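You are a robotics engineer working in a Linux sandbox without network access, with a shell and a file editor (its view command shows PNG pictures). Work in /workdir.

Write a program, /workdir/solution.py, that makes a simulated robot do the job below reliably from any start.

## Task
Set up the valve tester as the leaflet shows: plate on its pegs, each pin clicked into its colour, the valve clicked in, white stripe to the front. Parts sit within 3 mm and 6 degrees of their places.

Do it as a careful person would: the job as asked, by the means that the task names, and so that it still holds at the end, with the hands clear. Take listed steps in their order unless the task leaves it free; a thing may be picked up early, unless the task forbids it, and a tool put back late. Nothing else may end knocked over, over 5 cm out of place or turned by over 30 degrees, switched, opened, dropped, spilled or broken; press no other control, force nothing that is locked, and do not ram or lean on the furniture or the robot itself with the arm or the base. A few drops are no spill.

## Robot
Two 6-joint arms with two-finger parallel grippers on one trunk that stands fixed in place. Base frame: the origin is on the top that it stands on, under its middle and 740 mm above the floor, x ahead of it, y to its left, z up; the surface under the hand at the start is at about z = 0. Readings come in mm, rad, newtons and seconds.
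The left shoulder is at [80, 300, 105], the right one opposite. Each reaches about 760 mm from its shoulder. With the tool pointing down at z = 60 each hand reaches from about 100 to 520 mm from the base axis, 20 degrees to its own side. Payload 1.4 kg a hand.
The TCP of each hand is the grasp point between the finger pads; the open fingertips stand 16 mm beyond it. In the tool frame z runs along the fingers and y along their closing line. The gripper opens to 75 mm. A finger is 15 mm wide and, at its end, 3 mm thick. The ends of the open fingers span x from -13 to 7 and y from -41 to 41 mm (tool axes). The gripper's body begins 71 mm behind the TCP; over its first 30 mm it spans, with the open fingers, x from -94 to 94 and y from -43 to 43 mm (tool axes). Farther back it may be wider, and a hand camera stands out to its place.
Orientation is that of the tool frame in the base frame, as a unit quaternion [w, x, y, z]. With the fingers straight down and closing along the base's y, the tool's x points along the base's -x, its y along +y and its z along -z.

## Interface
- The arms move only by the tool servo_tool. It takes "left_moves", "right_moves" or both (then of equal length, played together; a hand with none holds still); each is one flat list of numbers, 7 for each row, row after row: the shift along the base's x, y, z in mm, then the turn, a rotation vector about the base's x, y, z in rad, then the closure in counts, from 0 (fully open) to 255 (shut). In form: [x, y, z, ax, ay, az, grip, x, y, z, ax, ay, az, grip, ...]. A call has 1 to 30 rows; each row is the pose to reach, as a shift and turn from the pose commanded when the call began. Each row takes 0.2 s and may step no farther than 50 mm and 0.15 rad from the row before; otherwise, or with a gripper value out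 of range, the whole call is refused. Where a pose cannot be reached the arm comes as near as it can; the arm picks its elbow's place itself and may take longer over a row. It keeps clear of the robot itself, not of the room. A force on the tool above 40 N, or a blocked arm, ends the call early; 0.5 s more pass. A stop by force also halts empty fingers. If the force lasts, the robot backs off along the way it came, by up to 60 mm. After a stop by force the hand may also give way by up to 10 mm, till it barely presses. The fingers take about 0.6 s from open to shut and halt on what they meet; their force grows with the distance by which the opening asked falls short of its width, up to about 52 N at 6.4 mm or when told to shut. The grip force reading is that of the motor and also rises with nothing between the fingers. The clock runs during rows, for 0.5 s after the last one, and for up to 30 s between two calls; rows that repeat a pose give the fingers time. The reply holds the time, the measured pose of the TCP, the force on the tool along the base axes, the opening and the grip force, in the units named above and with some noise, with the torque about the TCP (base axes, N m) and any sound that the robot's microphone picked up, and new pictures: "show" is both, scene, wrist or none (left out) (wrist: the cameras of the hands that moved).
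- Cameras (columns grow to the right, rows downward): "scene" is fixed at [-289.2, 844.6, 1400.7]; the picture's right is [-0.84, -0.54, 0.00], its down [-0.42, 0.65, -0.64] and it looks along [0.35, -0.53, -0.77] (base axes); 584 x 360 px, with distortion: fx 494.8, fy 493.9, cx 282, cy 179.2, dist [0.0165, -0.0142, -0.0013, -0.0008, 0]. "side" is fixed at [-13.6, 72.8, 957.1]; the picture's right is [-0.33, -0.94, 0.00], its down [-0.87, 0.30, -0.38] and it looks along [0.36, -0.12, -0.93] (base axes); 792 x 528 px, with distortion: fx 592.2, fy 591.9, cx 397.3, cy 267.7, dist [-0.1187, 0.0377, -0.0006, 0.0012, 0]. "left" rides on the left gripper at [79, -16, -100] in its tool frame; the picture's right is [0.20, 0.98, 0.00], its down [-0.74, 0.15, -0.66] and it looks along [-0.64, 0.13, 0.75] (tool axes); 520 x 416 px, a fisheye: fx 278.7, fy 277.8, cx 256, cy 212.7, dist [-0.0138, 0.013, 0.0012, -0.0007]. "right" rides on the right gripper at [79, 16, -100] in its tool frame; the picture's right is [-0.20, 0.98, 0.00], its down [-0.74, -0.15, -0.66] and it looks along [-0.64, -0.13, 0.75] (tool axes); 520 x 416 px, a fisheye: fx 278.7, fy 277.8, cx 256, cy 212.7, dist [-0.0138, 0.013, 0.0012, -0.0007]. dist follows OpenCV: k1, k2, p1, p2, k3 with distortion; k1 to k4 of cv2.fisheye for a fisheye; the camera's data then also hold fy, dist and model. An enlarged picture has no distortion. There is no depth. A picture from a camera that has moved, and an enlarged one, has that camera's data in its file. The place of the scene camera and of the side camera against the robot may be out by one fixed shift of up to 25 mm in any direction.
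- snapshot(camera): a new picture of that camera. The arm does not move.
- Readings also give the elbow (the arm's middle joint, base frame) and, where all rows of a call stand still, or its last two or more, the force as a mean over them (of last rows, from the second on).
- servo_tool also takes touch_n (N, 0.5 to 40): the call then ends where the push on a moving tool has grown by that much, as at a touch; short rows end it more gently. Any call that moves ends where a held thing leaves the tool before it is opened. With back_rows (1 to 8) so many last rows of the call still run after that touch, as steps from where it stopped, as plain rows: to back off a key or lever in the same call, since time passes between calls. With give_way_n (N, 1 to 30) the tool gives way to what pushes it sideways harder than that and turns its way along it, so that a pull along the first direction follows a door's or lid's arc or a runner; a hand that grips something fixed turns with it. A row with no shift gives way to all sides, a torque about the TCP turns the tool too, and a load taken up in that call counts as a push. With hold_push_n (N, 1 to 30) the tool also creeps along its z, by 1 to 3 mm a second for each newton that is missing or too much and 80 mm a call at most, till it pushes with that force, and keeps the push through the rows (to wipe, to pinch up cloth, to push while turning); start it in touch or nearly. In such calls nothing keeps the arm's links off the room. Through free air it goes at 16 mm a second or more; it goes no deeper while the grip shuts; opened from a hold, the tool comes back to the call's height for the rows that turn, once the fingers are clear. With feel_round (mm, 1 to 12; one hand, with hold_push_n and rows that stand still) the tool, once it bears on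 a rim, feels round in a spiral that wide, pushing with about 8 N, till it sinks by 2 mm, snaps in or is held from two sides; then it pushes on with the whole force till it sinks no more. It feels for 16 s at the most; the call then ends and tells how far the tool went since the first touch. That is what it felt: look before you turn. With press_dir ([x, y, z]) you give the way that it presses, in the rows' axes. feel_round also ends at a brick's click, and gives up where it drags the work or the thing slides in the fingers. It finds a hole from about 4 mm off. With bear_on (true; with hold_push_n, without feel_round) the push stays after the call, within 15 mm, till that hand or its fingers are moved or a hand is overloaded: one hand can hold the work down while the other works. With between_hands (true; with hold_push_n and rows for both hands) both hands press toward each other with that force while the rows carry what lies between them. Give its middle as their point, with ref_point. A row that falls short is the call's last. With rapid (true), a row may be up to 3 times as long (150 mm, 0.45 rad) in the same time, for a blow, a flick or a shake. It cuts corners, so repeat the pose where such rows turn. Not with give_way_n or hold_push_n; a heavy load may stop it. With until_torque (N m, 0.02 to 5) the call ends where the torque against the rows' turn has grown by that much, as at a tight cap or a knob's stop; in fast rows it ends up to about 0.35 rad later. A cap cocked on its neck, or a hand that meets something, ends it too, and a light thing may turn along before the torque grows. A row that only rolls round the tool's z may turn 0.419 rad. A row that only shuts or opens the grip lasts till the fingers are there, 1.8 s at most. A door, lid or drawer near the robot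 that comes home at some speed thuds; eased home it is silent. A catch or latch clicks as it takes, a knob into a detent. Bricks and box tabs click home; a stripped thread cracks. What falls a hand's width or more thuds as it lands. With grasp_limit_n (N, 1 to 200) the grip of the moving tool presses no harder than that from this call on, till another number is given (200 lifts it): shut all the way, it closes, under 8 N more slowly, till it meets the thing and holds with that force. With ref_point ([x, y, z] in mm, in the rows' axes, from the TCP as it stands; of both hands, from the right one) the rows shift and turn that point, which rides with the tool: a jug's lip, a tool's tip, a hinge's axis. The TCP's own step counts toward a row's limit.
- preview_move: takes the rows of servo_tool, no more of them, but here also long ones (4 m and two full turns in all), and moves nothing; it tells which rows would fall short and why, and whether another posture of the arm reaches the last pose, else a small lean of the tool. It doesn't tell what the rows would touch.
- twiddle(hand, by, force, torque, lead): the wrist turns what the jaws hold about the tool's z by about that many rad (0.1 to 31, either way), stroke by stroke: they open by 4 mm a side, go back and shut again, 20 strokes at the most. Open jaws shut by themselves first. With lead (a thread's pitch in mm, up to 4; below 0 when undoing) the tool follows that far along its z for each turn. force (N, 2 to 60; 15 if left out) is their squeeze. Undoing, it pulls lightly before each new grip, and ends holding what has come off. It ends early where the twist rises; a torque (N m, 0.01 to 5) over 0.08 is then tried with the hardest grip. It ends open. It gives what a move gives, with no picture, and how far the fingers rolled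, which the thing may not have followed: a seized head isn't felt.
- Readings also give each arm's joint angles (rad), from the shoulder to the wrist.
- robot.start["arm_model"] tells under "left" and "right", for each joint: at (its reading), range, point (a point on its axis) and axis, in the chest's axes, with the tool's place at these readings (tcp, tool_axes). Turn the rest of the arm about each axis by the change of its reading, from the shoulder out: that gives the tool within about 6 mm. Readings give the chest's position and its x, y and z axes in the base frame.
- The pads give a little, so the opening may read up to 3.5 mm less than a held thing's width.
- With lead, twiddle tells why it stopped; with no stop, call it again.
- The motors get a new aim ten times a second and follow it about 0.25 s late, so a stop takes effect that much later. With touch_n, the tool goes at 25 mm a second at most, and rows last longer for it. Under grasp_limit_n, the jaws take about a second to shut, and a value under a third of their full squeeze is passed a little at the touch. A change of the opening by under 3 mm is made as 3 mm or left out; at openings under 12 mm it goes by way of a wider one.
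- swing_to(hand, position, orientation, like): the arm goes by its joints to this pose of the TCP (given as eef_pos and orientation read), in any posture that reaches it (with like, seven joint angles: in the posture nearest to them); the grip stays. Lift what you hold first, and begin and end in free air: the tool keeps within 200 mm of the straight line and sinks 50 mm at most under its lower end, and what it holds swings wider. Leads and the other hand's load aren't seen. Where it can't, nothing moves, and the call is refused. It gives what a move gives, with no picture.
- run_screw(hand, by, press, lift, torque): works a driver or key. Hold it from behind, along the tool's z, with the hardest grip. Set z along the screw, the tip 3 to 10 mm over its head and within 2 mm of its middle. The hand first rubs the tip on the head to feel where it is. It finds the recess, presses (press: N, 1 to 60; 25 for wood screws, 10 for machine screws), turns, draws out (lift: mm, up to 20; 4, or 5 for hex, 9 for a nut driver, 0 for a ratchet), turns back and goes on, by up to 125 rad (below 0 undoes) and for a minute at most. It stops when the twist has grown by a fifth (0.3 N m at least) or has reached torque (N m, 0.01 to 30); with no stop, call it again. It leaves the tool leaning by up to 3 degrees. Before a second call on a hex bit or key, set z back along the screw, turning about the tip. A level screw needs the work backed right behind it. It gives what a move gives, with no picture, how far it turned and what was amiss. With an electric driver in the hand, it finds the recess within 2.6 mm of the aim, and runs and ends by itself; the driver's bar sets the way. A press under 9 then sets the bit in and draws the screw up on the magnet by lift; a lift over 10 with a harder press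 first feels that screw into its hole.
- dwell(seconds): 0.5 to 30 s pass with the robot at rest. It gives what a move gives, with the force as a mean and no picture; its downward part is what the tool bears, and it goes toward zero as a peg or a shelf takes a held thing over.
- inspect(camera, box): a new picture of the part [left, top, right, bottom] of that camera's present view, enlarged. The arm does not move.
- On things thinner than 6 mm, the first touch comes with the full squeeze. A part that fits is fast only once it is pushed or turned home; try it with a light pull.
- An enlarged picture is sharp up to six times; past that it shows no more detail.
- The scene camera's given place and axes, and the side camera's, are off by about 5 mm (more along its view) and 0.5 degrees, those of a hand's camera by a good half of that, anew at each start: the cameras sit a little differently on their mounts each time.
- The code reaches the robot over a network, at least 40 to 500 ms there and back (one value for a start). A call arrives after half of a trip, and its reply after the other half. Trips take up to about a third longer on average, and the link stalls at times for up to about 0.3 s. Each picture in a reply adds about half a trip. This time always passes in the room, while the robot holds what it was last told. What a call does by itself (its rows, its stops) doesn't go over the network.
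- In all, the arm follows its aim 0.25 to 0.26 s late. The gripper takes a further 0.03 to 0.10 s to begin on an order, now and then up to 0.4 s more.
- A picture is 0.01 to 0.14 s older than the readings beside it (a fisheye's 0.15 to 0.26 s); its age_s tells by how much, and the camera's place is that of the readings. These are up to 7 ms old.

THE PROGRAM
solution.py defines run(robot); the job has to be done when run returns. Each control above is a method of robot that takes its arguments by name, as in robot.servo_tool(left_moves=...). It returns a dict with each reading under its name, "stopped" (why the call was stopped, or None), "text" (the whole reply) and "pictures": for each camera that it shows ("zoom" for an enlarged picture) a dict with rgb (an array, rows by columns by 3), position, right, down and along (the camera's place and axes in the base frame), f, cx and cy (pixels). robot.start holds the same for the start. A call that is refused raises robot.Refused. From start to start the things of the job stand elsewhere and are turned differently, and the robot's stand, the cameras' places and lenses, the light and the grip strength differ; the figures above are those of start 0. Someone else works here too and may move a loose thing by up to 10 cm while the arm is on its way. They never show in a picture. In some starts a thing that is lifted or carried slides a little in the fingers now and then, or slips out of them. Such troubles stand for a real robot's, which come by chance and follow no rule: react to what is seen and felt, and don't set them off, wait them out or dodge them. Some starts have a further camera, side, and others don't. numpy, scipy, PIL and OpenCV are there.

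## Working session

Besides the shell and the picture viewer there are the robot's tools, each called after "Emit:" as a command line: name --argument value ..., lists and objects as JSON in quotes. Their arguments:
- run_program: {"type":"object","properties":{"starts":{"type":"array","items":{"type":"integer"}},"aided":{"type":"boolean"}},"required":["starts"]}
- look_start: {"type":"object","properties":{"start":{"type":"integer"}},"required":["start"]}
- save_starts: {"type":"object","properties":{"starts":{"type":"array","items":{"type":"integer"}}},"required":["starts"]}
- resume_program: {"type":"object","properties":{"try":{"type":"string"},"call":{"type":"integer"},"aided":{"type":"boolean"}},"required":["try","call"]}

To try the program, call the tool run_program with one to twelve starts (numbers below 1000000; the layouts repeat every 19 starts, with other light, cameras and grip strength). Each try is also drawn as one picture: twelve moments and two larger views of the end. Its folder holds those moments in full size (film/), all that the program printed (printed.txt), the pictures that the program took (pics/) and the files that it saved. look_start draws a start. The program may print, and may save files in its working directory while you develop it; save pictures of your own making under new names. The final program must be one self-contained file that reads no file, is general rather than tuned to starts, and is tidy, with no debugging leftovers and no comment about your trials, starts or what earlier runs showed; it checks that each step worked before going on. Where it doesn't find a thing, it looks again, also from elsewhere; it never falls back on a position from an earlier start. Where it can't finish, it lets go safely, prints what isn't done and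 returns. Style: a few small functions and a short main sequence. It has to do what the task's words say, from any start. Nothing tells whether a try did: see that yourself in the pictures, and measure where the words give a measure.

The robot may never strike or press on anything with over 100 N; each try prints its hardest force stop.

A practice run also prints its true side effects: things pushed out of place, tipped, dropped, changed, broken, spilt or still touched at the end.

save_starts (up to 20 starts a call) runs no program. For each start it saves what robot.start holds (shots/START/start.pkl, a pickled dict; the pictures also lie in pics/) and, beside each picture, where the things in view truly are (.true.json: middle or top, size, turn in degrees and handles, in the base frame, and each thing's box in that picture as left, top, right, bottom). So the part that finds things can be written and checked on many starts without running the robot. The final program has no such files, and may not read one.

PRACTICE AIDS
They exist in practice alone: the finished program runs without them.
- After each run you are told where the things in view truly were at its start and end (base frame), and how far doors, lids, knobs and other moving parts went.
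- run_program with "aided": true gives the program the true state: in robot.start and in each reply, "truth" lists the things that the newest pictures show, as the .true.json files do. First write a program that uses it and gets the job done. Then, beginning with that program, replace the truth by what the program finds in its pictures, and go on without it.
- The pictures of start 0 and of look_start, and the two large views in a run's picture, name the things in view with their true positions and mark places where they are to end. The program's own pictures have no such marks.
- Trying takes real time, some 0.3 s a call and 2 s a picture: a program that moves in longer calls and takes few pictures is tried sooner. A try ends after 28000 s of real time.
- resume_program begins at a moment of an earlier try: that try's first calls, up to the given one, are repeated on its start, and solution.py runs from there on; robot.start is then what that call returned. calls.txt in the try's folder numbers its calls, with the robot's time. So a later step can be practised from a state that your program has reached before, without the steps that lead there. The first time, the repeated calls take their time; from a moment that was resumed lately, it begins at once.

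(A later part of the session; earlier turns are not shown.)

```bash
cd /workdir; ls; wc -l src/*.py dev/*.py; cat src/00_head.py src/10_geom.py src/20_view.py src/22_fit.py
```

```text
__pycache__
dev
m.py
mk.sh
old
pics
runs
shots
solution.py
src
start0
tmp
   21 src/00_head.py
   92 src/10_geom.py
   75 src/20_view.py
   87 src/22_fit.py
  151 src/30_arm.py
  150 src/40_kit.py
   72 src/50_tester.py
  167 src/60_bench.py
   61 src/70_plan.py
  102 src/80_skills.py
   22 src/90_main.py
  108 dev/base.py
   21 dev/e1.py
   28 dev/e2.py
   22 dev/e3.py
   56 dev/e4.py
   49 dev/e5.py
   29 dev/errm.py
   20 dev/errm2.py
   31 dev/errm3.py
   28 dev/fake.py
   75 dev/harness.py
   51 dev/pnp.py
   59 dev/tools.py
 1577 total
"""Sets up the valve tester: plate on its pegs, pins in their colours, valve in its socket.

The hands' cameras first study the tester's jacks, which tells where the tester stands and how far
the arms are off their readings. Each part is then found, gripped and guided in while both hands'
cameras watch it. Lengths are in mm and angles in rad; a pose is a 4 x 4 matrix, or a stack of them.
"""
from itertools import combinations, permutations, product

import cv2
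import numpy as np
from scipy.ndimage import gaussian_filter, maximum_filter, maximum_filter1d
from scipy.optimize import least_squares
from scipy.spatial.transform import Rotation

X, Y, Z = np.eye(3)
DEG = np.pi / 180


class Trouble(Exception):
    """A step did not work."""


# ---------------------------------------------------------------- geometry

def pose(shift=(0, 0, 0), turn=(0, 0, 0)):
    shift, turn = np.broadcast_arrays(shift, turn)
    T = np.zeros(shift.shape[:-1] + (4, 4))
    T[..., :3, :3] = Rotation.from_rotvec(np.array(turn, float).reshape(-1, 3)).as_matrix().reshape(*turn.shape, 3)
    T[..., :3, 3], T[..., 3, 3] = shift, 1
    return T


def rot(axis, angle):
    return pose(turn=np.multiply.outer(angle, axis))


def place(T):
    return T[..., :3, 3]


def apply(T, points):
    points = np.asarray(points) @ np.swapaxes(T[..., :3, :3], -1, -2)
    return points + (place(T)[..., None, :] if points.ndim >= T.ndim > 2 else place(T))


def inv(T):
    return np.linalg.inv(T)


def length(v):
    return np.linalg.norm(v, axis=-1)


def unit(v):
    return v / (length(v)[..., None] + 1e-12)


def ramp(value, low, high):
    return np.clip((value - low) / (high - low), 0, 1)


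def change(old, new):
    """Shift and turn, along the base axes, that take one pose to another."""
    turn = Rotation.from_matrix((new @ inv(old))[..., :3, :3]).as_rotvec()
    return np.concatenate([place(new) - place(old), turn], -1)


def changed(T, step):
    return pose(place(T) + step[..., :3], step[..., 3:]) @ pose(-place(T)) @ T


def raised(T, height):
    return pose(np.multiply.outer(height, Z)) @ T


def heading_of(v):
    return np.arctan2(v[..., 1], v[..., 0])


def hand_pose(point, heading, tilt):
    """Fingers down, then tilted so that they point towards the heading."""
    return pose(point) @ rot(Z, heading) @ rot(Y, np.pi - tilt)


def every(*choices):
    """All combinations of the choices, as one array for each."""
    return np.array(list(product(*choices)), float).T


def prism(low, high, radius=0, half=(0, 0), at=(0, 0)):
    """An upright solid, a box widened by a radius, as its pose and its sizes."""
    return pose((*at, (low + high) / 2)), np.array([*half, (high - low) / 2, radius])


def placed(T, solids):
    return [(T @ middle, sizes) for middle, sizes in solids]


def gaps(points, solids):
    """How far each point is from the nearest solid."""
    nearest = np.full(points.shape[:-1], 1e3)
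    for middle, sizes in solids:
        x, y, up = np.moveaxis(abs(apply(inv(middle), points)) - sizes[:3], -1, 0)
        out = np.hypot(np.maximum(x, 0), np.maximum(y, 0)) + np.minimum(np.maximum(x, y), 0) - sizes[3]
        gap = np.hypot(np.maximum(out, 0), np.maximum(up, 0)) + np.minimum(np.maximum(out, up), 0)
        nearest = np.minimum(nearest, gap)
    return nearest


def clearance(poses, balls, solids):
    """For each pose, how far its balls (x, y, z, radius) stay from the solids."""
    return (gaps(apply(poses, balls[:, :3]), solids) - balls[:, 3]).min(-1)


# ---------------------------------------------------------------- pictures

class View:
    """An enlarged (pinhole) picture and the pose of its camera."""

    def __init__(self, picture, camera):
        self.rgb = np.asarray(picture["rgb"], np.float32)
        self.f, self.centre = picture["f"], np.array([picture["cx"], picture["cy"]])
        self.camera = camera

    def project(self, points):
        local = apply(inv(self.camera), points)
        return local[..., :2] / np.maximum(local[..., 2:], 1) * self.f + self.centre

    def on_level(self, pixels, z):
        rays = np.c_[(pixels - self.centre) / self.f, np.ones(len(pixels))] @ self.camera[:3, :3].T
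        return place(self.camera) + rays * (z - self.camera[2, 3]) / np.minimum(rays[:, 2:], -1e-3)

    def colours(self, points):
        """The colours seen at a table of points; NaN outside the picture."""
        pixels = self.project(points).astype(np.float32)
        return cv2.remap(self.rgb, pixels, None, cv2.INTER_LINEAR, borderValue=(np.nan,) * 3)


def camera_pose(picture):
    axes = np.array([picture["right"], picture["down"], picture["along"]]).T
    return pose(picture["position"], Rotation.from_matrix(axes).as_rotvec())


def hsv(colours):
    return np.moveaxis(cv2.cvtColor(np.nan_to_num(colours) / 255, cv2.COLOR_RGB2HSV), -1, 0)


def hue_paint(hue, leeway, saturation):
    """A paint tells how well colours suit it, from 0 to 1."""
    def paint(colours):
        h, s, v = hsv(colours)
        return (ramp(abs((h - hue + 180) % 360 - 180), 1.6 * leeway, leeway)
                * ramp(s, saturation - 0.08, saturation + 0.08) * ramp(v, 0.08, 0.14))
    return paint


def dark(colours):
    red, _, blue = np.moveaxis(np.nan_to_num(colours), -1, 0)
    return ramp(hsv(colours)[2], 0.45, 0.27) * ramp((blue - red) / (blue + red + 30), 0.18, 0.1)


def brass(colours):
    red, green, blue = np.moveaxis(np.nan_to_num(colours), -1, 0)
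    return 0.25 + 0.75 * ramp((np.minimum(red, green) - blue) / (blue + red + 30), -0.04, 0.06)


def pale(colours):
    _, s, v = hsv(colours)
    return ramp(s, 0.42, 0.28) * ramp(v, 0.2, 0.35)


PAINTS = {"red": hue_paint(0, 16, 0.45), "yellow": hue_paint(47, 12, 0.62), "green": hue_paint(135, 30, 0.35),
          "blue": hue_paint(224, 10, 0.55), "black": dark}


def spots(views, paint, area, radius, most=3):
    """Where on a level table of points, 2 mm apart, the views show a patch of this paint; best first."""
    total, count = 0, 0.5
    for view in views:
        colours = view.colours(area)
        inside = np.isfinite(colours[..., 0])
        suits = np.where(inside, paint(colours), 0)
        total = total + (gaussian_filter(suits, radius / 4) - 1.3 * gaussian_filter(suits, 1.3 * radius)) * inside
        count = count + inside
    clear = total / count
    peaks = (clear > max(0.1, 0.4 * clear.max())) & (clear == maximum_filter(clear, int(1.5 * radius)))
    return area[peaks][np.argsort(-clear[peaks])][:most]


# ---------------------------------------------------------------- fitting shapes to pictures
# A shape is a list of convex pieces, each as its corners and its paint (or None).

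def lathe(profile, at=(0, 0)):
    """Corners of a round piece from its (radius, height) pairs."""
    angles = np.arange(0, 360, 10) * DEG
    return np.array([(at[0] + r * np.cos(a), at[1] + r * np.sin(a), z) for r, z in profile for a in angles])


def brick(*spans):
    return every(*spans).T


def outline(corners, eye):
    """Points along a piece's outline as seen from the eye, and unit steps out of it across the view."""
    sight = unit(corners.mean(0) - eye)
    right = unit(np.cross(sight, (0.6, 0.48, 0.64)))
    rays = (corners - eye) / ((corners - eye) @ sight)[:, None]
    flat = 300 * rays @ np.c_[right, np.cross(sight, right)]
    loop = cv2.convexHull(flat.astype(np.float32), returnPoints=False).ravel()
    loop = np.r_[loop, loop[0]]
    run = np.r_[0, np.cumsum(np.linalg.norm(np.diff(flat[loop], axis=0), axis=1) + 1e-6)]
    count = int(np.clip(run[-1] / 2, 24, 80))
    places = np.interp((np.arange(count) + 0.5) / count * run[-1], run, np.arange(len(loop)))
    first = places.astype(int)
    a, b = corners[loop[first]], corners[loop[first + 1]]
    points = a + (b - a) * (places - first)[:, None]
    return points, unit(np.cross(b - a, points - eye))


def edges(shape, view, T, offsets):
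    """For each outline point: how it moves across with the pose, and how clear an edge lies at each offset."""
    eye = apply(inv(T), view.camera[:3, 3])
    pixel = np.linalg.norm(eye) / view.f
    stride = int(round(max(1.2 * pixel / (offsets[1] - offsets[0]), 1)))
    wider = (np.arange(len(offsets) + 6 * stride) - 3 * stride) * (offsets[1] - offsets[0]) + offsets[0]
    levers, clearness = [], []
    for corners, paint in shape:
        points, out = outline(corners, eye)
        colours = view.colours(apply(T, points[:, None] + out[:, None] * wider[:, None]))

        def at(values, shift):
            return values[:, (3 + shift) * stride:][:, :len(offsets)]
        jump = np.linalg.norm((colours[:, 2 * stride:] - colours[:, :-2 * stride])
                              / (colours[:, 2 * stride:] + colours[:, :-2 * stride] + 50), axis=2)
        jump = np.pad(np.nan_to_num(jump), ((0, 0), (stride, stride)))
        peaks = at(jump * (jump >= maximum_filter1d(jump, 2 * stride + 1)), 0)
        suits = 1
        if paint:
            suits = paint(colours)
            suits = np.maximum(at(suits, -2), at(suits, -3)) * (1 - 0.5 * at(suits, 2))
        levers.append(np.c_[out, np.cross(points, out)])
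        clearness.append(suits * peaks**2 / (peaks**2 + 0.04**2))
    return np.vstack(levers), np.vstack(clearness)


def fit(shape, views, start, spread, reach=5.0):
    """The pose that lays a shape's outline on the edges seen, and the share of it that finds an edge.

    The spread tells how far the start may be out, along and about its own axes.
    """
    spread = np.maximum(spread, 1e-6)
    chance, step = np.random.default_rng(0), np.zeros(6)
    finest = max(1.0, *(4 * np.linalg.norm(v.camera[:3, 3] - start[:3, 3]) / v.f for v in views))
    for turn, reach in enumerate(np.geomspace(max(reach, finest), finest, 4)):
        offsets, T = np.linspace(-reach, reach, 61), start @ pose(step[:3], step[3:])
        levers, clearness = map(np.vstack, zip(*(edges(shape, view, T, offsets) for view in views)))
        near = np.exp(-0.5 * (np.subtract.outer(offsets, offsets) / (reach / 10))**2)
        support = np.pad(np.minimum(clearness @ near, 1), ((0, 0), (1, 1)))

        def score(moves):
            columns = np.clip(np.rint(moves @ levers.T * 30 / reach).astype(int) + 31, 0, 62)
            return support[np.arange(len(levers)), columns].mean(1)
        move = np.zeros(6)
        for scale in (1.0, 0.5, 0.25) if turn == 0 else ():
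            trials = move + chance.normal(size=(600, 6)) * spread * scale * (np.arange(600) > 0)[:, None]
            move = trials[np.argmax(score(trials) - 0.004 * ((trials / spread)**2).sum(1))]
        for width in reach * np.array([0.25, 0.2, 0.15, 0.12, 0.1, 0.1]):
            pull = clearness * np.exp(-0.5 * ((offsets - (levers @ move)[:, None]) / width)**2)
            targets, weights = pull @ offsets / (pull.sum(1) + 1e-9), pull.max(1) / (4 * width)**2
            move = np.linalg.solve(levers.T * weights @ levers + np.diag(spread**-2),
                                   levers.T * weights @ targets - step / spread**2)
        step = step + move
    close = abs(offsets - (levers @ move)[:, None]) < 0.2 + reach / 4
    return start @ pose(step[:3], step[3:]), (clearness * close).max(1).mean()
```

```bash
cd /workdir; cat src/30_arm.py src/40_kit.py
```

```text
# ---------------------------------------------------------------- arms

UPPER_ARM, FOREARM, WRIST_LINK, ELBOW_CRANK = 264.0, 252.2, 74.2, 0.240
WRIST_TO_TCP = rot(Y, np.pi) @ pose((44.6, 0, 165.8))
JOINT_LIMITS = np.array([[-2.58, -1.53, 0.5, -1.53, -1.53, -2.05], [2.58, 2.05, 3.05, 1.53, 1.53, 2.05]])
ERROR_SIZES = np.r_[0.02, 0.015, 0.015, 0.05, 0.05, 0.03, 4, 4, 4, 0.006, 0.006, 0.006, 2, 2, 1]
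FINGER_TIP, FINGER_HALF = 16, 6
HAND_SOLIDS = [prism(-30, 16, half=(28, 44), at=(-22, 0)), prism(-130, -30, half=(98, 46), at=(3, 0)),
               prism(-330, -130, 45, at=(-45, 0))]


class Arm:
    """One arm with its camera. Its poses are true ones: the readings less the errors found so far."""
    latest = None

    def __init__(self, robot, side):
        self.robot, self.side = robot, side
        self.base = np.array(robot.start["chest position"]) + robot.start["arm_model"][side]["point"][0] * (X + Y)
        self.errors = np.zeros(15)      # joint zeros, camera shift and turn, base shift
        self.lens = robot.start["pictures"][side]
        self.grip, self.load, self.held = 0, None, None     # closure, the part held, its pose in the tool
        Arm.latest = robot.start
        self.given_mount = inv(self.reading()) @ camera_pose(self.lens)
        self.park = hand_pose((300, self.base[1], 250), 0, 30 * DEG)

    def forward(self, q):
        swing, shoulder, elbow, wrist, lean, roll = np.moveaxis(q, -1, 0)
        fore, tilt = shoulder + elbow - ELBOW_CRANK, np.pi - shoulder - elbow - wrist
        out = 20 + UPPER_ARM * np.sin(shoulder) + FOREARM * np.sin(fore) + WRIST_LINK * np.sin(tilt)
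        up = UPPER_ARM * np.cos(shoulder) + FOREARM * np.cos(fore) - WRIST_LINK * np.cos(tilt)
        return (pose(self.base) @ rot(Z, swing) @ pose(np.stack([out, 0 * up, up], -1))
                @ rot(Y, -tilt) @ rot(X, lean) @ rot(Z, roll) @ WRIST_TO_TCP)

    def joints(self, T):
        wrist = pose(-self.base) @ T @ inv(WRIST_TO_TCP)
        swing = heading_of(place(wrist))
        wrist = rot(Z, -swing) @ wrist
        tilt = np.arctan2(-wrist[..., 0, 2], wrist[..., 2, 2])
        lean = np.arcsin(np.clip(-wrist[..., 1, 2], -1, 1))
        roll = np.arctan2(wrist[..., 1, 0], wrist[..., 1, 1])
        out, up = wrist[..., 0, 3] - 20 - WRIST_LINK * np.sin(tilt), wrist[..., 2, 3] + WRIST_LINK * np.cos(tilt)
        bend = np.arccos(np.clip((out**2 + up**2 - UPPER_ARM**2 - FOREARM**2) / (2 * UPPER_ARM * FOREARM), -1, 1))
        shoulder = np.arctan2(out, up) - np.arctan2(FOREARM * np.sin(bend), UPPER_ARM + FOREARM * np.cos(bend))
        elbow = bend + ELBOW_CRANK
        return np.stack([swing, shoulder, elbow, np.pi - tilt - shoulder - elbow, lean, roll], -1)

    def slack(self, q):
        """What the joints stand off their readings: wrong zeros, and the sag under the arm's weight."""
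        upper, hand = np.sin(q[..., 1:2]), np.sin(q[..., 1:4].sum(-1, keepdims=True))
        sag = upper * (0, 1.05, 0, 0, 0, 0) + hand * (0, 1.1, 0, 0.6, 0, 0) + (0, -0.9, 0.8, 0.6, 0, 0)
        return self.errors[:6] + sag * DEG

    def true_pose(self, q):
        return pose(self.errors[12:]) @ self.forward(q + self.slack(q))

    def motor_angles(self, T):
        q = self.joints(pose(-self.errors[12:]) @ T)
        return q - self.slack(q - self.slack(q))

    def margin(self, T):
        """How far the joints stay from their ends."""
        q = self.motor_angles(T)
        return np.minimum(q - JOINT_LIMITS[0], JOINT_LIMITS[1] - q).min(-1)

    def reading(self):
        w, x, y, z = Arm.latest[self.side + "_orientation"]
        return pose(Arm.latest[self.side + "_eef_pos"], Rotation.from_quat([x, y, z, w]).as_rotvec())

    def tool(self):
        return self.true_pose(self.joints(self.reading()))

    def mount(self):
        return self.given_mount @ pose(self.errors[6:9], self.errors[9:12])

    def width(self):
        return Arm.latest[self.side + "_gripper_width"]

    def balls(self, opening):
        """The hand as balls in the tool frame; they grow away from the fingertips, to leave room there."""
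        fingers = [(x, side * (opening / 2 + face * (3 + 0.15 * back)), FINGER_TIP - back, 0.03 * back)
                   for back in (0, 4, 8, 13, 19, 26, 34, 44, 58, 73) for side in (-1, 1) for face in (0, 1)
                   for x in np.linspace(FINGER_HALF, -FINGER_HALF - 1.2 * back, 3 + int(back**0.5))]
        body = [(x, y, -77, 18) for x in (-79, -56, -33, -9) for y in (-30, 0, 30)]
        wrist = [(-45, 0, z, 36) for z in (-110, -140, -170, -200)]
        lens = place(self.given_mount)
        camera = [(*(lens + (8, 0, -12) + corner), 10) for corner in brick((-7, 7), (-7, 7), (-7, 7))]
        stalk = [(x, lens[1] * x / 80, -118, 14) for x in (0, 20, 40, 60)]
        return np.array(fingers + body + wrist + camera + stalk)

    def play(self, steps, **options):
        """Runs rows given as shifts and turns from the present command."""
        moves = [float(v) for step in steps for v in (*step, self.grip)]
        Arm.latest = self.robot.servo_tool(**{self.side + "_moves": moves}, **options)
        if Arm.latest["stopped"] and not options:
            raise Trouble(f"the {self.side} arm stopped: {Arm.latest['stopped']}")
        return Arm.latest

    def follow(self, path, **options):
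        for first in range(0, len(path), 30):
            self.play(change(self.reading(), self.forward(self.motor_angles(path[first:first + 30]))), **options)

    def line(self, goal, pace=20, **options):
        """Straight to the goal, so many mm a row."""
        start = self.tool()
        step = change(start, goal)
        rows = int(max(length(step[:3]) / pace, length(step[3:]) / 0.08)) + 1
        self.follow(changed(start, np.minimum(np.arange(1, rows + 2) / rows, 1)[:, None] * step), **options)

    def arc(self, q0, q1):
        """The poses on the way between two postures when all joints turn evenly."""
        far = length(change(self.true_pose(q0), self.true_pose(q1)) / (28, 28, 28, 0.11, 0.11, 0.11))
        rows = int(max(far, abs(q1 - q0).max() / 0.07)) + 1
        return self.true_pose(np.linspace(q0, q1, rows + 1)[1:])

    def settle(self, goal, within=1.0, tries=5):
        """Works off what the joints' friction leaves; tells whether the tool got there."""
        for attempt in range(tries):
            step = change(self.tool(), goal)
            if length(step[:3]) < within and length(step[3:]) < within * DEG:
                return True
            if attempt > 1 and length(step[:3]) > 4:
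                raise Trouble(f"something blocks the {self.side} hand")
            self.follow(np.array([goal] * 3))
        return False

    def set_opening(self, width, **options):
        self.grip = int(np.clip(round(255 * (1 - width / 75)), 0, 255))
        self.play(np.zeros((3, 6)), **options)

    def look(self, point, radius):
        """An enlarged picture of what lies within the radius of a point."""
        local = apply(inv(self.tool() @ self.mount()), point)
        f, (rows, columns) = self.lens["f"], self.lens["rgb"].shape[:2]
        middle = (self.lens["cx"], self.lens["cy"]) + unit(local[:2]) * np.arctan2(length(local[:2]), local[2]) * f
        half = np.clip(f * np.arctan2(radius, length(local)), 30, 150)
        middle = np.clip(middle, half, (columns - half, rows - half))
        box = [int(v) for v in (*(middle - half), *(middle + half))]
        picture = self.robot.inspect(camera=self.side, box=box)["pictures"]["zoom"]
        q = self.joints(camera_pose(picture) @ inv(self.given_mount))
        view = View(picture, self.true_pose(q) @ self.mount())
        view.joints, view.tool = q, self.true_pose(q)
        return view

    def watching(self, point, heading, elevation, distance, above):
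        """The tool pose from which the camera sees a point at such an angle above the fingertips."""
        lens = place(self.mount())
        tool = hand_pose(point, heading, np.pi / 2 - elevation - np.arctan2(lens[0], -lens[2]) + above)
        sight = (rot(Z, heading) @ rot(Y, elevation))[..., :3, 0]
        return pose(-sight * np.expand_dims(distance, -1) - tool[..., :3, :3] @ lens) @ tool


# ---------------------------------------------------------------- the kit
# The tester's frame lies on the middle of its jack block, x to the back, y to the left.

BOARD, PANEL, BLOCK_TOP = 11, 79, 95
PLATE_THICK, CUP_HEIGHT, HOLDER_HEIGHT = 3, 20, 16
JACKS = brick((-26, 0, 26), (-65, -39, -13, 13, 39, 65), (0,))
PEGS, SOCKET_AT = ((30, -85), (30, 85)), (88, -78)
SLOTS = {"blue": (-26, 39), "red": (26, 65), "yellow": (-26, -65), "green": (26, -39), "black": (-26, -13)}
DISCS = {colour: (lathe([(9.5, PLATE_THICK)], at), PAINTS[colour]) for colour, at in SLOTS.items()}
HOLES = {colour: (lathe([(2.6, PLATE_THICK)], at), None) for colour, at in SLOTS.items()}
SOCKET = [(lathe([(17, -16), (17, -2), (16, -1)], SOCKET_AT), None), (lathe([(4.2, -1)], SOCKET_AT), dark)]
SOCKET += [(lathe([(1.55, -1)], SOCKET_AT + 8.77 * np.array([np.cos(a), np.sin(a)])), dark)
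           for a in np.arange(22.5, 360, 45) * DEG]
CUP = [(lathe([(8, -20), (8, 0)]), pale), (lathe([(2.6, 0)]), None)]
TESTER_SOLIDS = [prism(-84, -13, half=(90, 125), at=(35, 0)), prism(-16, 0, half=(42, 95)),
                 prism(-16, -1, 17, at=SOCKET_AT), *(prism(0, 10, 3, at=at) for at in PEGS)]
LEAFLET_SOLID = prism(-95, 180, half=(100, 230), at=(290, 0))
HEADINGS = np.arange(0, 360, 15) * DEG
UPRIGHT, LYING = (3, 3, 1.5, 0, 0, 0), (1.5, 4, 4, 0.2, 0, 0)


def lying(point, heading):
    """The pose of a part on its side: its z is level, its x points down."""
    return pose(point) @ rot(Z, heading) @ rot(Y, np.pi / 2)


def pinch(point, heading, tilt, below):
    """The tool pose that takes a point between the fingers, their lowest corner so far below it."""
    depth = (below - FINGER_HALF * abs(np.sin(tilt))) / np.cos(tilt)
    return hand_pose(point, heading, tilt) @ pose(np.multiply.outer(depth - FINGER_TIP, Z))


def grips_from_above(height, below, tilts, best_tilt):
    """Grips of an upright round part, in its frame, and how well each is liked."""
    heading, tilt = every(HEADINGS, tilts)
    return pinch(height * Z, heading, tilt * DEG, below), -abs(tilt - best_tilt) / 30


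class Part:
    pose = target = None


class Plate(Part):
    name, goal, spins, depth = "plate", pose(), [0], 10
    thickness, opening, squeeze, push = 16, 34, 200, 0
    shape = [(brick((-42, 42), (-95, 95), (PLATE_THICK,)), None), *DISCS.values(), *HOLES.values(),
             *((lathe([(3.4, PLATE_THICK)], at), None) for at in PEGS)]
    landmark = [(lathe([(4.25, 0)], at[:2]), None) for at in JACKS] + SOCKET
    solids = [prism(0, PLATE_THICK, half=(42, 95)), prism(0, 19, 8)]
    balls = brick(np.linspace(-42, 42, 7), np.linspace(-95, 95, 14), (1.5,), (1.5,))
    middle, size, elevation = 0, 105, 40
    in_hand = (3, 3, 2, 0.04, 0.04, 0.04)

    def guesses(self, views, area):
        seen = {colour: spots(views, PAINTS[colour], area + PLATE_THICK * Z, 9) for colour in ("red", "green", "blue")}
        for one, other in combinations(seen, 2):
            span = np.subtract(SLOTS[other], SLOTS[one])
            for a, b in product(seen[one], seen[other]):
                if abs(length((b - a)[:2]) - length(span)) < 10:
                    yield pose(a, Z * (heading_of(b - a) - heading_of(span))) @ pose(-np.r_[SLOTS[one], PLATE_THICK])

    def spread(self, T):
        return 4, 4, 3, 0.02, 0.02, 0.04

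    def shown(self, T):
        return self.shape

    def grips(self, T):
        return grips_from_above(14, 9, (0, 10, 20, 30), 20)

    def resting(self, points, headings):
        return pose(points + BOARD * Z) @ rot(Z, headings)


class Pin(Part):
    spins, depth = HEADINGS, 19
    thickness, opening, squeeze, push = 12, 21, 200, 25
    solids = [prism(0, 24, 6), prism(-19, 0, 2)]
    balls = np.array([(0, 0, z, 6 if z > 0 else 2) for z in (-17, -11, -5, 5, 12, 19)])
    middle, size, elevation = 0, 30, 25
    in_hand = (2, 2, 2, 0.05, 0.05, 0)

    def __init__(self, colour):
        self.name, self.paint, self.goal = colour + " pin", PAINTS[colour], pose((*SLOTS[colour], PLATE_THICK))
        self.shape = [(lathe([(6, 0), (6, 22), (5, 24)]), self.paint), (lathe([(2, 0), (2, -17), (0.6, -19)]), brass)]
        self.landmark = [DISCS[colour], HOLES[colour]]

    def guesses(self, views, area):
        for point in spots(views, self.paint, area + (CUP_HEIGHT + 12) * Z, 7):
            yield pose(point - 12 * Z)
        for point, heading in product(spots(views, self.paint, area + 6 * Z, 7), HEADINGS[::2]):
            yield lying(point, heading) @ pose(-12 * Z)

    def spread(self, T):
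        return UPRIGHT if T[2, 2] > 0.7 else LYING

    def shown(self, T):
        if T[2, 2] < 0.7:
            return self.shape
        return self.shape[:1] + (CUP[:1] if T[2, 3] < PANEL else [])

    def grips(self, T):
        if T[2, 2] > 0.7:
            return grips_from_above(12, 9, (15, 25, 35, 45), 25)
        along, heading, tilt = every((-13, -8, 9, 13, 17, 21, 24), (0, np.pi), (-33, -15, 0, 15, 30))
        grips = inv(lying((0, 0, 0), 0)) @ pinch(np.outer(along, X), heading, tilt * DEG, 5)
        return grips, -abs(along - 9) / 20 - abs(tilt) / 100

    def resting(self, points, headings):
        return lying(points + (BOARD + 6) * Z, headings)


class Valve(Part):
    name, goal, spins, depth = "valve", pose((*SOCKET_AT, -1)), [0], 15
    thickness, opening, squeeze, push = 27, 55, 200, 25
    shape = [(lathe([(15.7, 0), (15.7, 20)]), PAINTS["red"]),
             (lathe([(14, 22), (20.3, 52), (20.3, 60), (13.5, 75)]), None),
             (lathe([(13.1 * np.cos(a), 84 + 10.5 * np.sin(a)) for a in np.linspace(0, 1.5, 6)]), dark),
             (brick((-16.2,), (-1.7, 1.7), (0, 19)), pale)]
    landmark = SOCKET
    solids = [prism(-16, 20, 17), prism(20, 94, 21)]
    balls = np.array([(0, 0, z, r) for z, r in ((-11, 4), (-4, 10), (10, 17), (30, 18), (55, 21), (80, 15))])
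    middle, size, elevation = 25, 60, 22
    in_hand = (3, 3, 3, 0.04, 0.04, 0.06)

    def guesses(self, views, area):
        for point in spots(views, PAINTS["red"], area + (HOLDER_HEIGHT + 10) * Z, 16, 2):
            yield self.by_stripe(views, fit(self.shape[:-1], views, pose(point - 10 * Z), (5, 5, 2, 0.04, 0.04, 0), 9)[0])

    def by_stripe(self, views, T):
        """The pose turned so that the stripe is where the views show white, or else where they cannot see."""
        turned, white = T @ rot(Z, np.arange(360) * DEG), 0
        for view in views:
            facing = ramp(-unit(apply(inv(turned), place(view.camera))[:, :2])[:, 0], 0.3, 0.6)
            white = white + facing * (pale(view.colours(apply(turned, brick((-16,), (0,), (6, 10, 14))))).mean(1) - 0.4)
        return turned[gaussian_filter(white, 4, mode="wrap").argmax()]

    def spread(self, T):
        return 3, 3, 2, 0.04, 0.04, 0.08

    def shown(self, T):
        return self.shape

    def grips(self, T):
        return grips_from_above(83, 8, (20, 30, 40), 30)

    def resting(self, points, headings):
        return pose(points + BOARD * Z) @ rot(Z, headings)
```

```bash
cd /workdir; cat src/50_tester.py src/60_bench.py
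```

```text
# ---------------------------------------------------------------- the tester and the arms' errors

def jack_spots(view):
    """Middles of the bright brass rings on a dark ground."""
    light = view.rgb[..., :2].mean(2)
    ground = cv2.medianBlur(light.astype(np.uint8), 21).astype(np.float32)
    rise = np.clip((light - ground) / (0.6 * ground + 25), 0, 1)
    brass = (rise > 0.5) & (view.rgb[..., 2] < 0.85 * view.rgb[..., 0]) & (ground < 140)
    found = []
    for border in cv2.findContours(brass.astype(np.uint8), cv2.RETR_EXTERNAL, cv2.CHAIN_APPROX_NONE)[0]:
        hull = cv2.convexHull(border)
        if 15 < cv2.contourArea(hull) < 3000:
            disc = cv2.fillConvexPoly(np.zeros_like(light), hull, 1)
            m = cv2.moments(np.maximum(cv2.dilate(disc, None) * rise, cv2.erode(disc, None)))
            found.append((m["m10"] / m["m00"], m["m01"] / m["m00"]))
    return np.array(found).reshape(-1, 2)


def match_jacks(points):
    """For each jack the index of its point, or -1; the points lie roughly as seen from above."""
    best, grid = np.full(len(JACKS), -1), JACKS[:, :2].copy()
    for middle in points:
        for a, b in permutations(points[abs(length(points - middle) - 26) < 8], 2):
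            axes = np.array([a - middle, b - middle]) / 26
            if np.linalg.det(axes) < 0.6 or axes[1, 1] < 0.3:
                continue
            guess = middle + (grid - (0, 13)) @ axes
            for tolerance in (6, 4, 2):
                misses = length(guess[:, None] - points)
                hit = misses.min(1) < tolerance
                warp = cv2.findHomography(grid[hit], points[misses.argmin(1)[hit]])[0] if hit.sum() > 8 else None
                if warp is None:
                    break
                guess = cv2.perspectiveTransform(grid[None], warp)[0]
            else:
                if hit.sum() > (best >= 0).sum():
                    best = np.where(hit, misses.argmin(1), -1)
    return best


def find_jacks(view):
    """The tester's pose as this view has it and how many jacks bear that out; None and 0 without any."""
    pixels = jack_spots(view)
    points = view.on_level(pixels, BLOCK_TOP)[:, :2]
    index = match_jacks(points)
    seen = index >= 0
    if not seen.any():
        return None, 0
    (cos, _, x), (sin, _, y) = cv2.estimateAffinePartial2D(JACKS[seen, :2], points[index[seen]], method=cv2.LMEDS)[0]
    guess = pose((x, y, BLOCK_TOP), Z * np.arctan2(sin, cos))
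    best = least_squares(lambda s: (view.project(apply(changed(guess, s), JACKS[seen])) - pixels[index[seen]]).ravel(),
                         np.zeros(6), x_scale=(1, 1, 1, 0.01, 0.01, 0.01), loss="soft_l1", f_scale=0.2)
    return changed(guess, best.x), (length(best.fun.reshape(-1, 2)) < 1).sum()


def calibrate(sightings, tester):
    """Finds the errors that make each arm's sightings (joints, tester in the camera) agree; returns the tester."""
    def take(values):
        for arm, errors in zip(sightings, values[3:].reshape(len(sightings), -1)):
            arm.errors = errors * ERROR_SIZES
        return pose((*values[:2], BLOCK_TOP), Z * values[2])

    def misfit(values):
        T = take(values)
        misses = [change(T, arm.true_pose(np.array(q)) @ arm.mount() @ np.array(seen))
                  for arm, (q, seen) in ((arm, zip(*pairs)) for arm, pairs in sightings.items())]
        return np.r_[(np.vstack(misses) / (0.8, 0.8, 0.8, 0.003, 0.003, 0.003)).ravel(), values[3:]]

    start = np.r_[tester[:2, 3], heading_of(tester[:, 0]), np.ravel([arm.errors / ERROR_SIZES for arm in sightings])]
    return take(least_squares(misfit, start, loss="soft_l1", f_scale=2).x)


# ---------------------------------------------------------------- the bench: what stands where, and moving about it

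JACK_VIEWS = ((0, 42, 300, 18), (-45, 45, 230, 20), (-25, 50, 210, 25), (0, 25, 250, 22), (20, 50, 220, 28),
              (40, 40, 240, 22))     # heading and elevation (degrees), distance, angle above the fingertips
REGIONS = ((30, 250), (30, -250), (20, 0), (-110, 130), (-110, -130), (30, 400), (30, -400))


class Bench:
    def __init__(self, robot):
        self.arms = Arm(robot, "left"), Arm(robot, "right")
        self.parts = [Plate(), *(Pin(colour) for colour in SLOTS), Valve()]
        self.tester, self.cups, self.done = None, [], []

    def other(self, arm):
        return self.arms[arm is self.arms[0]]

    def nearest_arms(self, point):
        return sorted(self.arms, key=lambda arm: length(point - arm.base))

    def solids(self, arm, leave_out=None):
        """All that this arm's hand has to keep clear of."""
        solids = [prism(0, 170, 60, at=one.base[:2]) for one in self.arms] + [prism(0, 900, 60)]
        if self.tester is not None:
            solids += placed(self.tester, TESTER_SOLIDS + [LEAFLET_SOLID])
        solids += [prism(0, BOARD + CUP_HEIGHT, 8, at=cup[:2]) for cup in self.cups]
        for part in self.parts:
            if part.pose is not None and part is not leave_out and part is not arm.load:
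                solids += placed(part.pose, part.solids)
        return solids + placed(self.other(arm).tool(), HAND_SOLIDS)

    def area(self, middle, reach):
        """A table of points on whatever is uppermost round a place: tester, board or table."""
        x, y = np.meshgrid(*np.add.outer(apply(inv(self.tester), middle)[:2], np.arange(-reach, reach, 2.0)))
        block_top = BLOCK_TOP + PLATE_THICK * (self.parts[0] in self.done)
        z = np.select([(abs(x) < 42) & (abs(y) < 95), (abs(x - 35) < 90) & (abs(y) < 125),
                       (abs(x - 32) < 140) & (abs(y) < 370)], [block_top, PANEL, BOARD])
        return apply(self.tester, np.stack([x, y, z - BLOCK_TOP], -1))

    def go(self, arm, goal):
        """Swings the arm to a pose, lifting it at the shoulder as far as the way needs."""
        balls = arm.balls(arm.width())
        if arm.load:
            balls = np.r_[balls, np.c_[apply(arm.held, arm.load.balls[:, :3]), arm.load.balls[:, 3]]]
        solids = self.solids(arm) + [prism(-50, BOARD, 2000)]
        q0, q1 = arm.motor_angles(arm.tool()), arm.motor_angles(goal)
        wanted = min(20, clearance(np.array([arm.tool(), goal]), balls, solids).min() - 3)
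        ways = []
        for lifts in sorted(product((0, 0.1, 0.2, 0.35, 0.55), repeat=2), key=sum):
            postures = [q0, *(q - lift * np.eye(6)[1] for q, lift in zip((q0, q1), lifts) if lift), q1]
            path = np.vstack([arm.arc(a, b) for a, b in zip(postures, postures[1:])] + [[goal]])
            from_ends = np.minimum(length(place(path) - place(goal)), length(place(path) - place(arm.tool())))
            spare = (clearance(path, balls, solids) - np.minimum(wanted + 0.25 * from_ends, 20)).min()
            ways.append((spare, path))
            if spare > 0:
                break
        spare, path = max(ways, key=lambda way: way[0])
        if spare < -10:
            raise Trouble(f"no free way for the {arm.side} arm")
        arm.follow(path)

    def find_tester(self):
        """Looks at the jacks from many sides with both hands, and calibrates the arms on them."""
        for arm in self.arms:
            arm.line(raised(arm.tool(), 25))
            self.go(arm, arm.park)
        sightings, guesses = {}, [np.array((x, y, BLOCK_TOP)) for x in (300, 380, 230) for y in (0, -110, 110)]
        for arm in self.arms:
            while self.tester is None:
                if not guesses:
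                    raise Trouble("the tester is not to be seen")
                self.tester = self.sight_jacks(arm, guesses.pop(0), JACK_VIEWS[0], 170)[1]
            for manner in JACK_VIEWS:
                view, seen = self.sight_jacks(arm, place(self.tester), manner, 105)
                if seen is not None:
                    sightings.setdefault(arm, []).append((view.joints, inv(view.camera) @ seen))
                    self.tester = calibrate(sightings, self.tester)
            self.go(arm, arm.park)
            if len(sightings.get(arm, [])) < 3:
                raise Trouble(f"the {arm.side} camera does not make out the jacks")

    def sight_jacks(self, arm, point, manner, radius):
        heading, elevation, distance, above = np.array(manner) * (-np.sign(arm.base[1]) * DEG, DEG, 1, DEG)
        station = arm.watching(point, heading_of(point - arm.base) + heading, elevation, distance, above)
        if arm.margin(station) > 0.04:
            self.go(arm, station)
            for _ in range(2):
                view = arm.look(point, radius)
                seen, count = find_jacks(view)
                if count >= 16:
                    return view, seen
                if count:
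                    point, radius = place(seen), 120
        return None, None

    def station(self, arm, point, elevation, distance, across=(), leave_out=None):
        """A pose from which the camera has a free view of a point, crossing the lines from other cameras."""
        heading, tilt, far, above = every(HEADINGS, (-12, -6, 0, 8), (0.9, 1, 1.15), (16, 24, 32))
        poses = arm.watching(point, heading, (elevation + tilt) * DEG, distance * far, above * DEG)
        solids = self.solids(arm) + [prism(-50, BOARD, 2000)]
        liking = -abs(tilt) / 25 - 2 * abs(far - 1) - abs(above - 24) / 60
        for eye in across:
            liking = liking + 2.5 * np.minimum(abs(np.sin(heading - heading_of(point - eye))), 0.9)
        liking = liking + ramp(arm.margin(poses), 0, 0.3) - length(place(poses) - place(arm.tool())) / 500
        liking = liking + 2 * in_sight(place(poses @ arm.mount()), point, self.solids(arm, leave_out)[:-len(HAND_SOLIDS)])
        for index in np.argsort(-liking):
            if arm.margin(poses[index]) > 0.06 and clearance(poses[index], arm.balls(75), solids) > 20:
                return poses[index]
        raise Trouble(f"the {arm.side} camera has nowhere to look from")

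    def two_views(self, point, radius, elevation, distance, leave_out=None):
        arm, views = self.nearest_arms(point)[0], []
        self.park(self.other(arm))
        for _ in range(2):
            self.go(arm, self.station(arm, point, elevation, distance, [place(v.camera) for v in views], leave_out))
            views.append(arm.look(point, radius))
        return views

    def park(self, arm):
        if length(place(arm.tool()) - place(arm.park)) > 30:
            self.go(arm, arm.park)

    def survey(self, region):
        """Notes the loose parts and the cups that are to be seen in a region."""
        middle = self.area(apply(self.tester, (*region, 0)), 2)[1, 1]
        views, area = self.two_views(middle, 180, 58, 310), self.area(middle, 150)
        if abs(region[1]) > 125:
            area = np.where(area[..., 2:] < PANEL - 1, area, np.nan)
        for part in self.parts:
            if part not in self.done:
                found = best_fit(part, views, part.guesses(views, area), 9)
                if found is not None:
                    part.pose = found
        for point in spots(views, pale, area + CUP_HEIGHT * Z, 9, 12):
            cup, score = fit(CUP, views, pose(point), UPRIGHT, 7)
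            if score > 0.4 and point[2] < PANEL and all(length(place(cup) - known) > 10 for known in self.cups):
                self.cups.append(place(cup))

    def study(self, part):
        """Looks closely where a part was last seen; tells whether it is there."""
        middle = apply(part.pose, (0, 0, part.middle))
        views = self.two_views(middle, part.size + 12, part.elevation + 25, 150 + 2 * part.size, part)
        part.pose = best_fit(part, views, [part.pose, *part.guesses(views, self.area(middle, part.size + 10))], 6)
        return part.pose is not None

    def find(self, part):
        """Finds a part, searching outwards from where it was last seen."""
        last = apply(inv(self.tester), place(part.pose))[:2] if part.pose is not None else (30, 0)
        part.pose = None
        for region in 2 * sorted(REGIONS, key=lambda region: length(np.subtract(region, last))):
            self.survey(region)
            if part.pose is not None and self.study(part):
                return
        raise Trouble(f"the {part.name} is not to be seen")


def in_sight(eyes, point, solids):
    """Whether the lines from the eyes to just above a point are free."""
    lines = point + 6 * Z + (eyes - point - 6 * Z)[..., None, :] * np.linspace(0.04, 0.8, 30)[:, None]
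    return gaps(lines, solids).min(-1) > 3


def best_fit(part, views, guesses, reach):
    fits = [fit(part.shown(T), views, T, part.spread(T), reach) for T in guesses]
    T, score = max(fits, key=lambda one: one[1], default=(None, 0))
    return T if score > 0.3 else None
```

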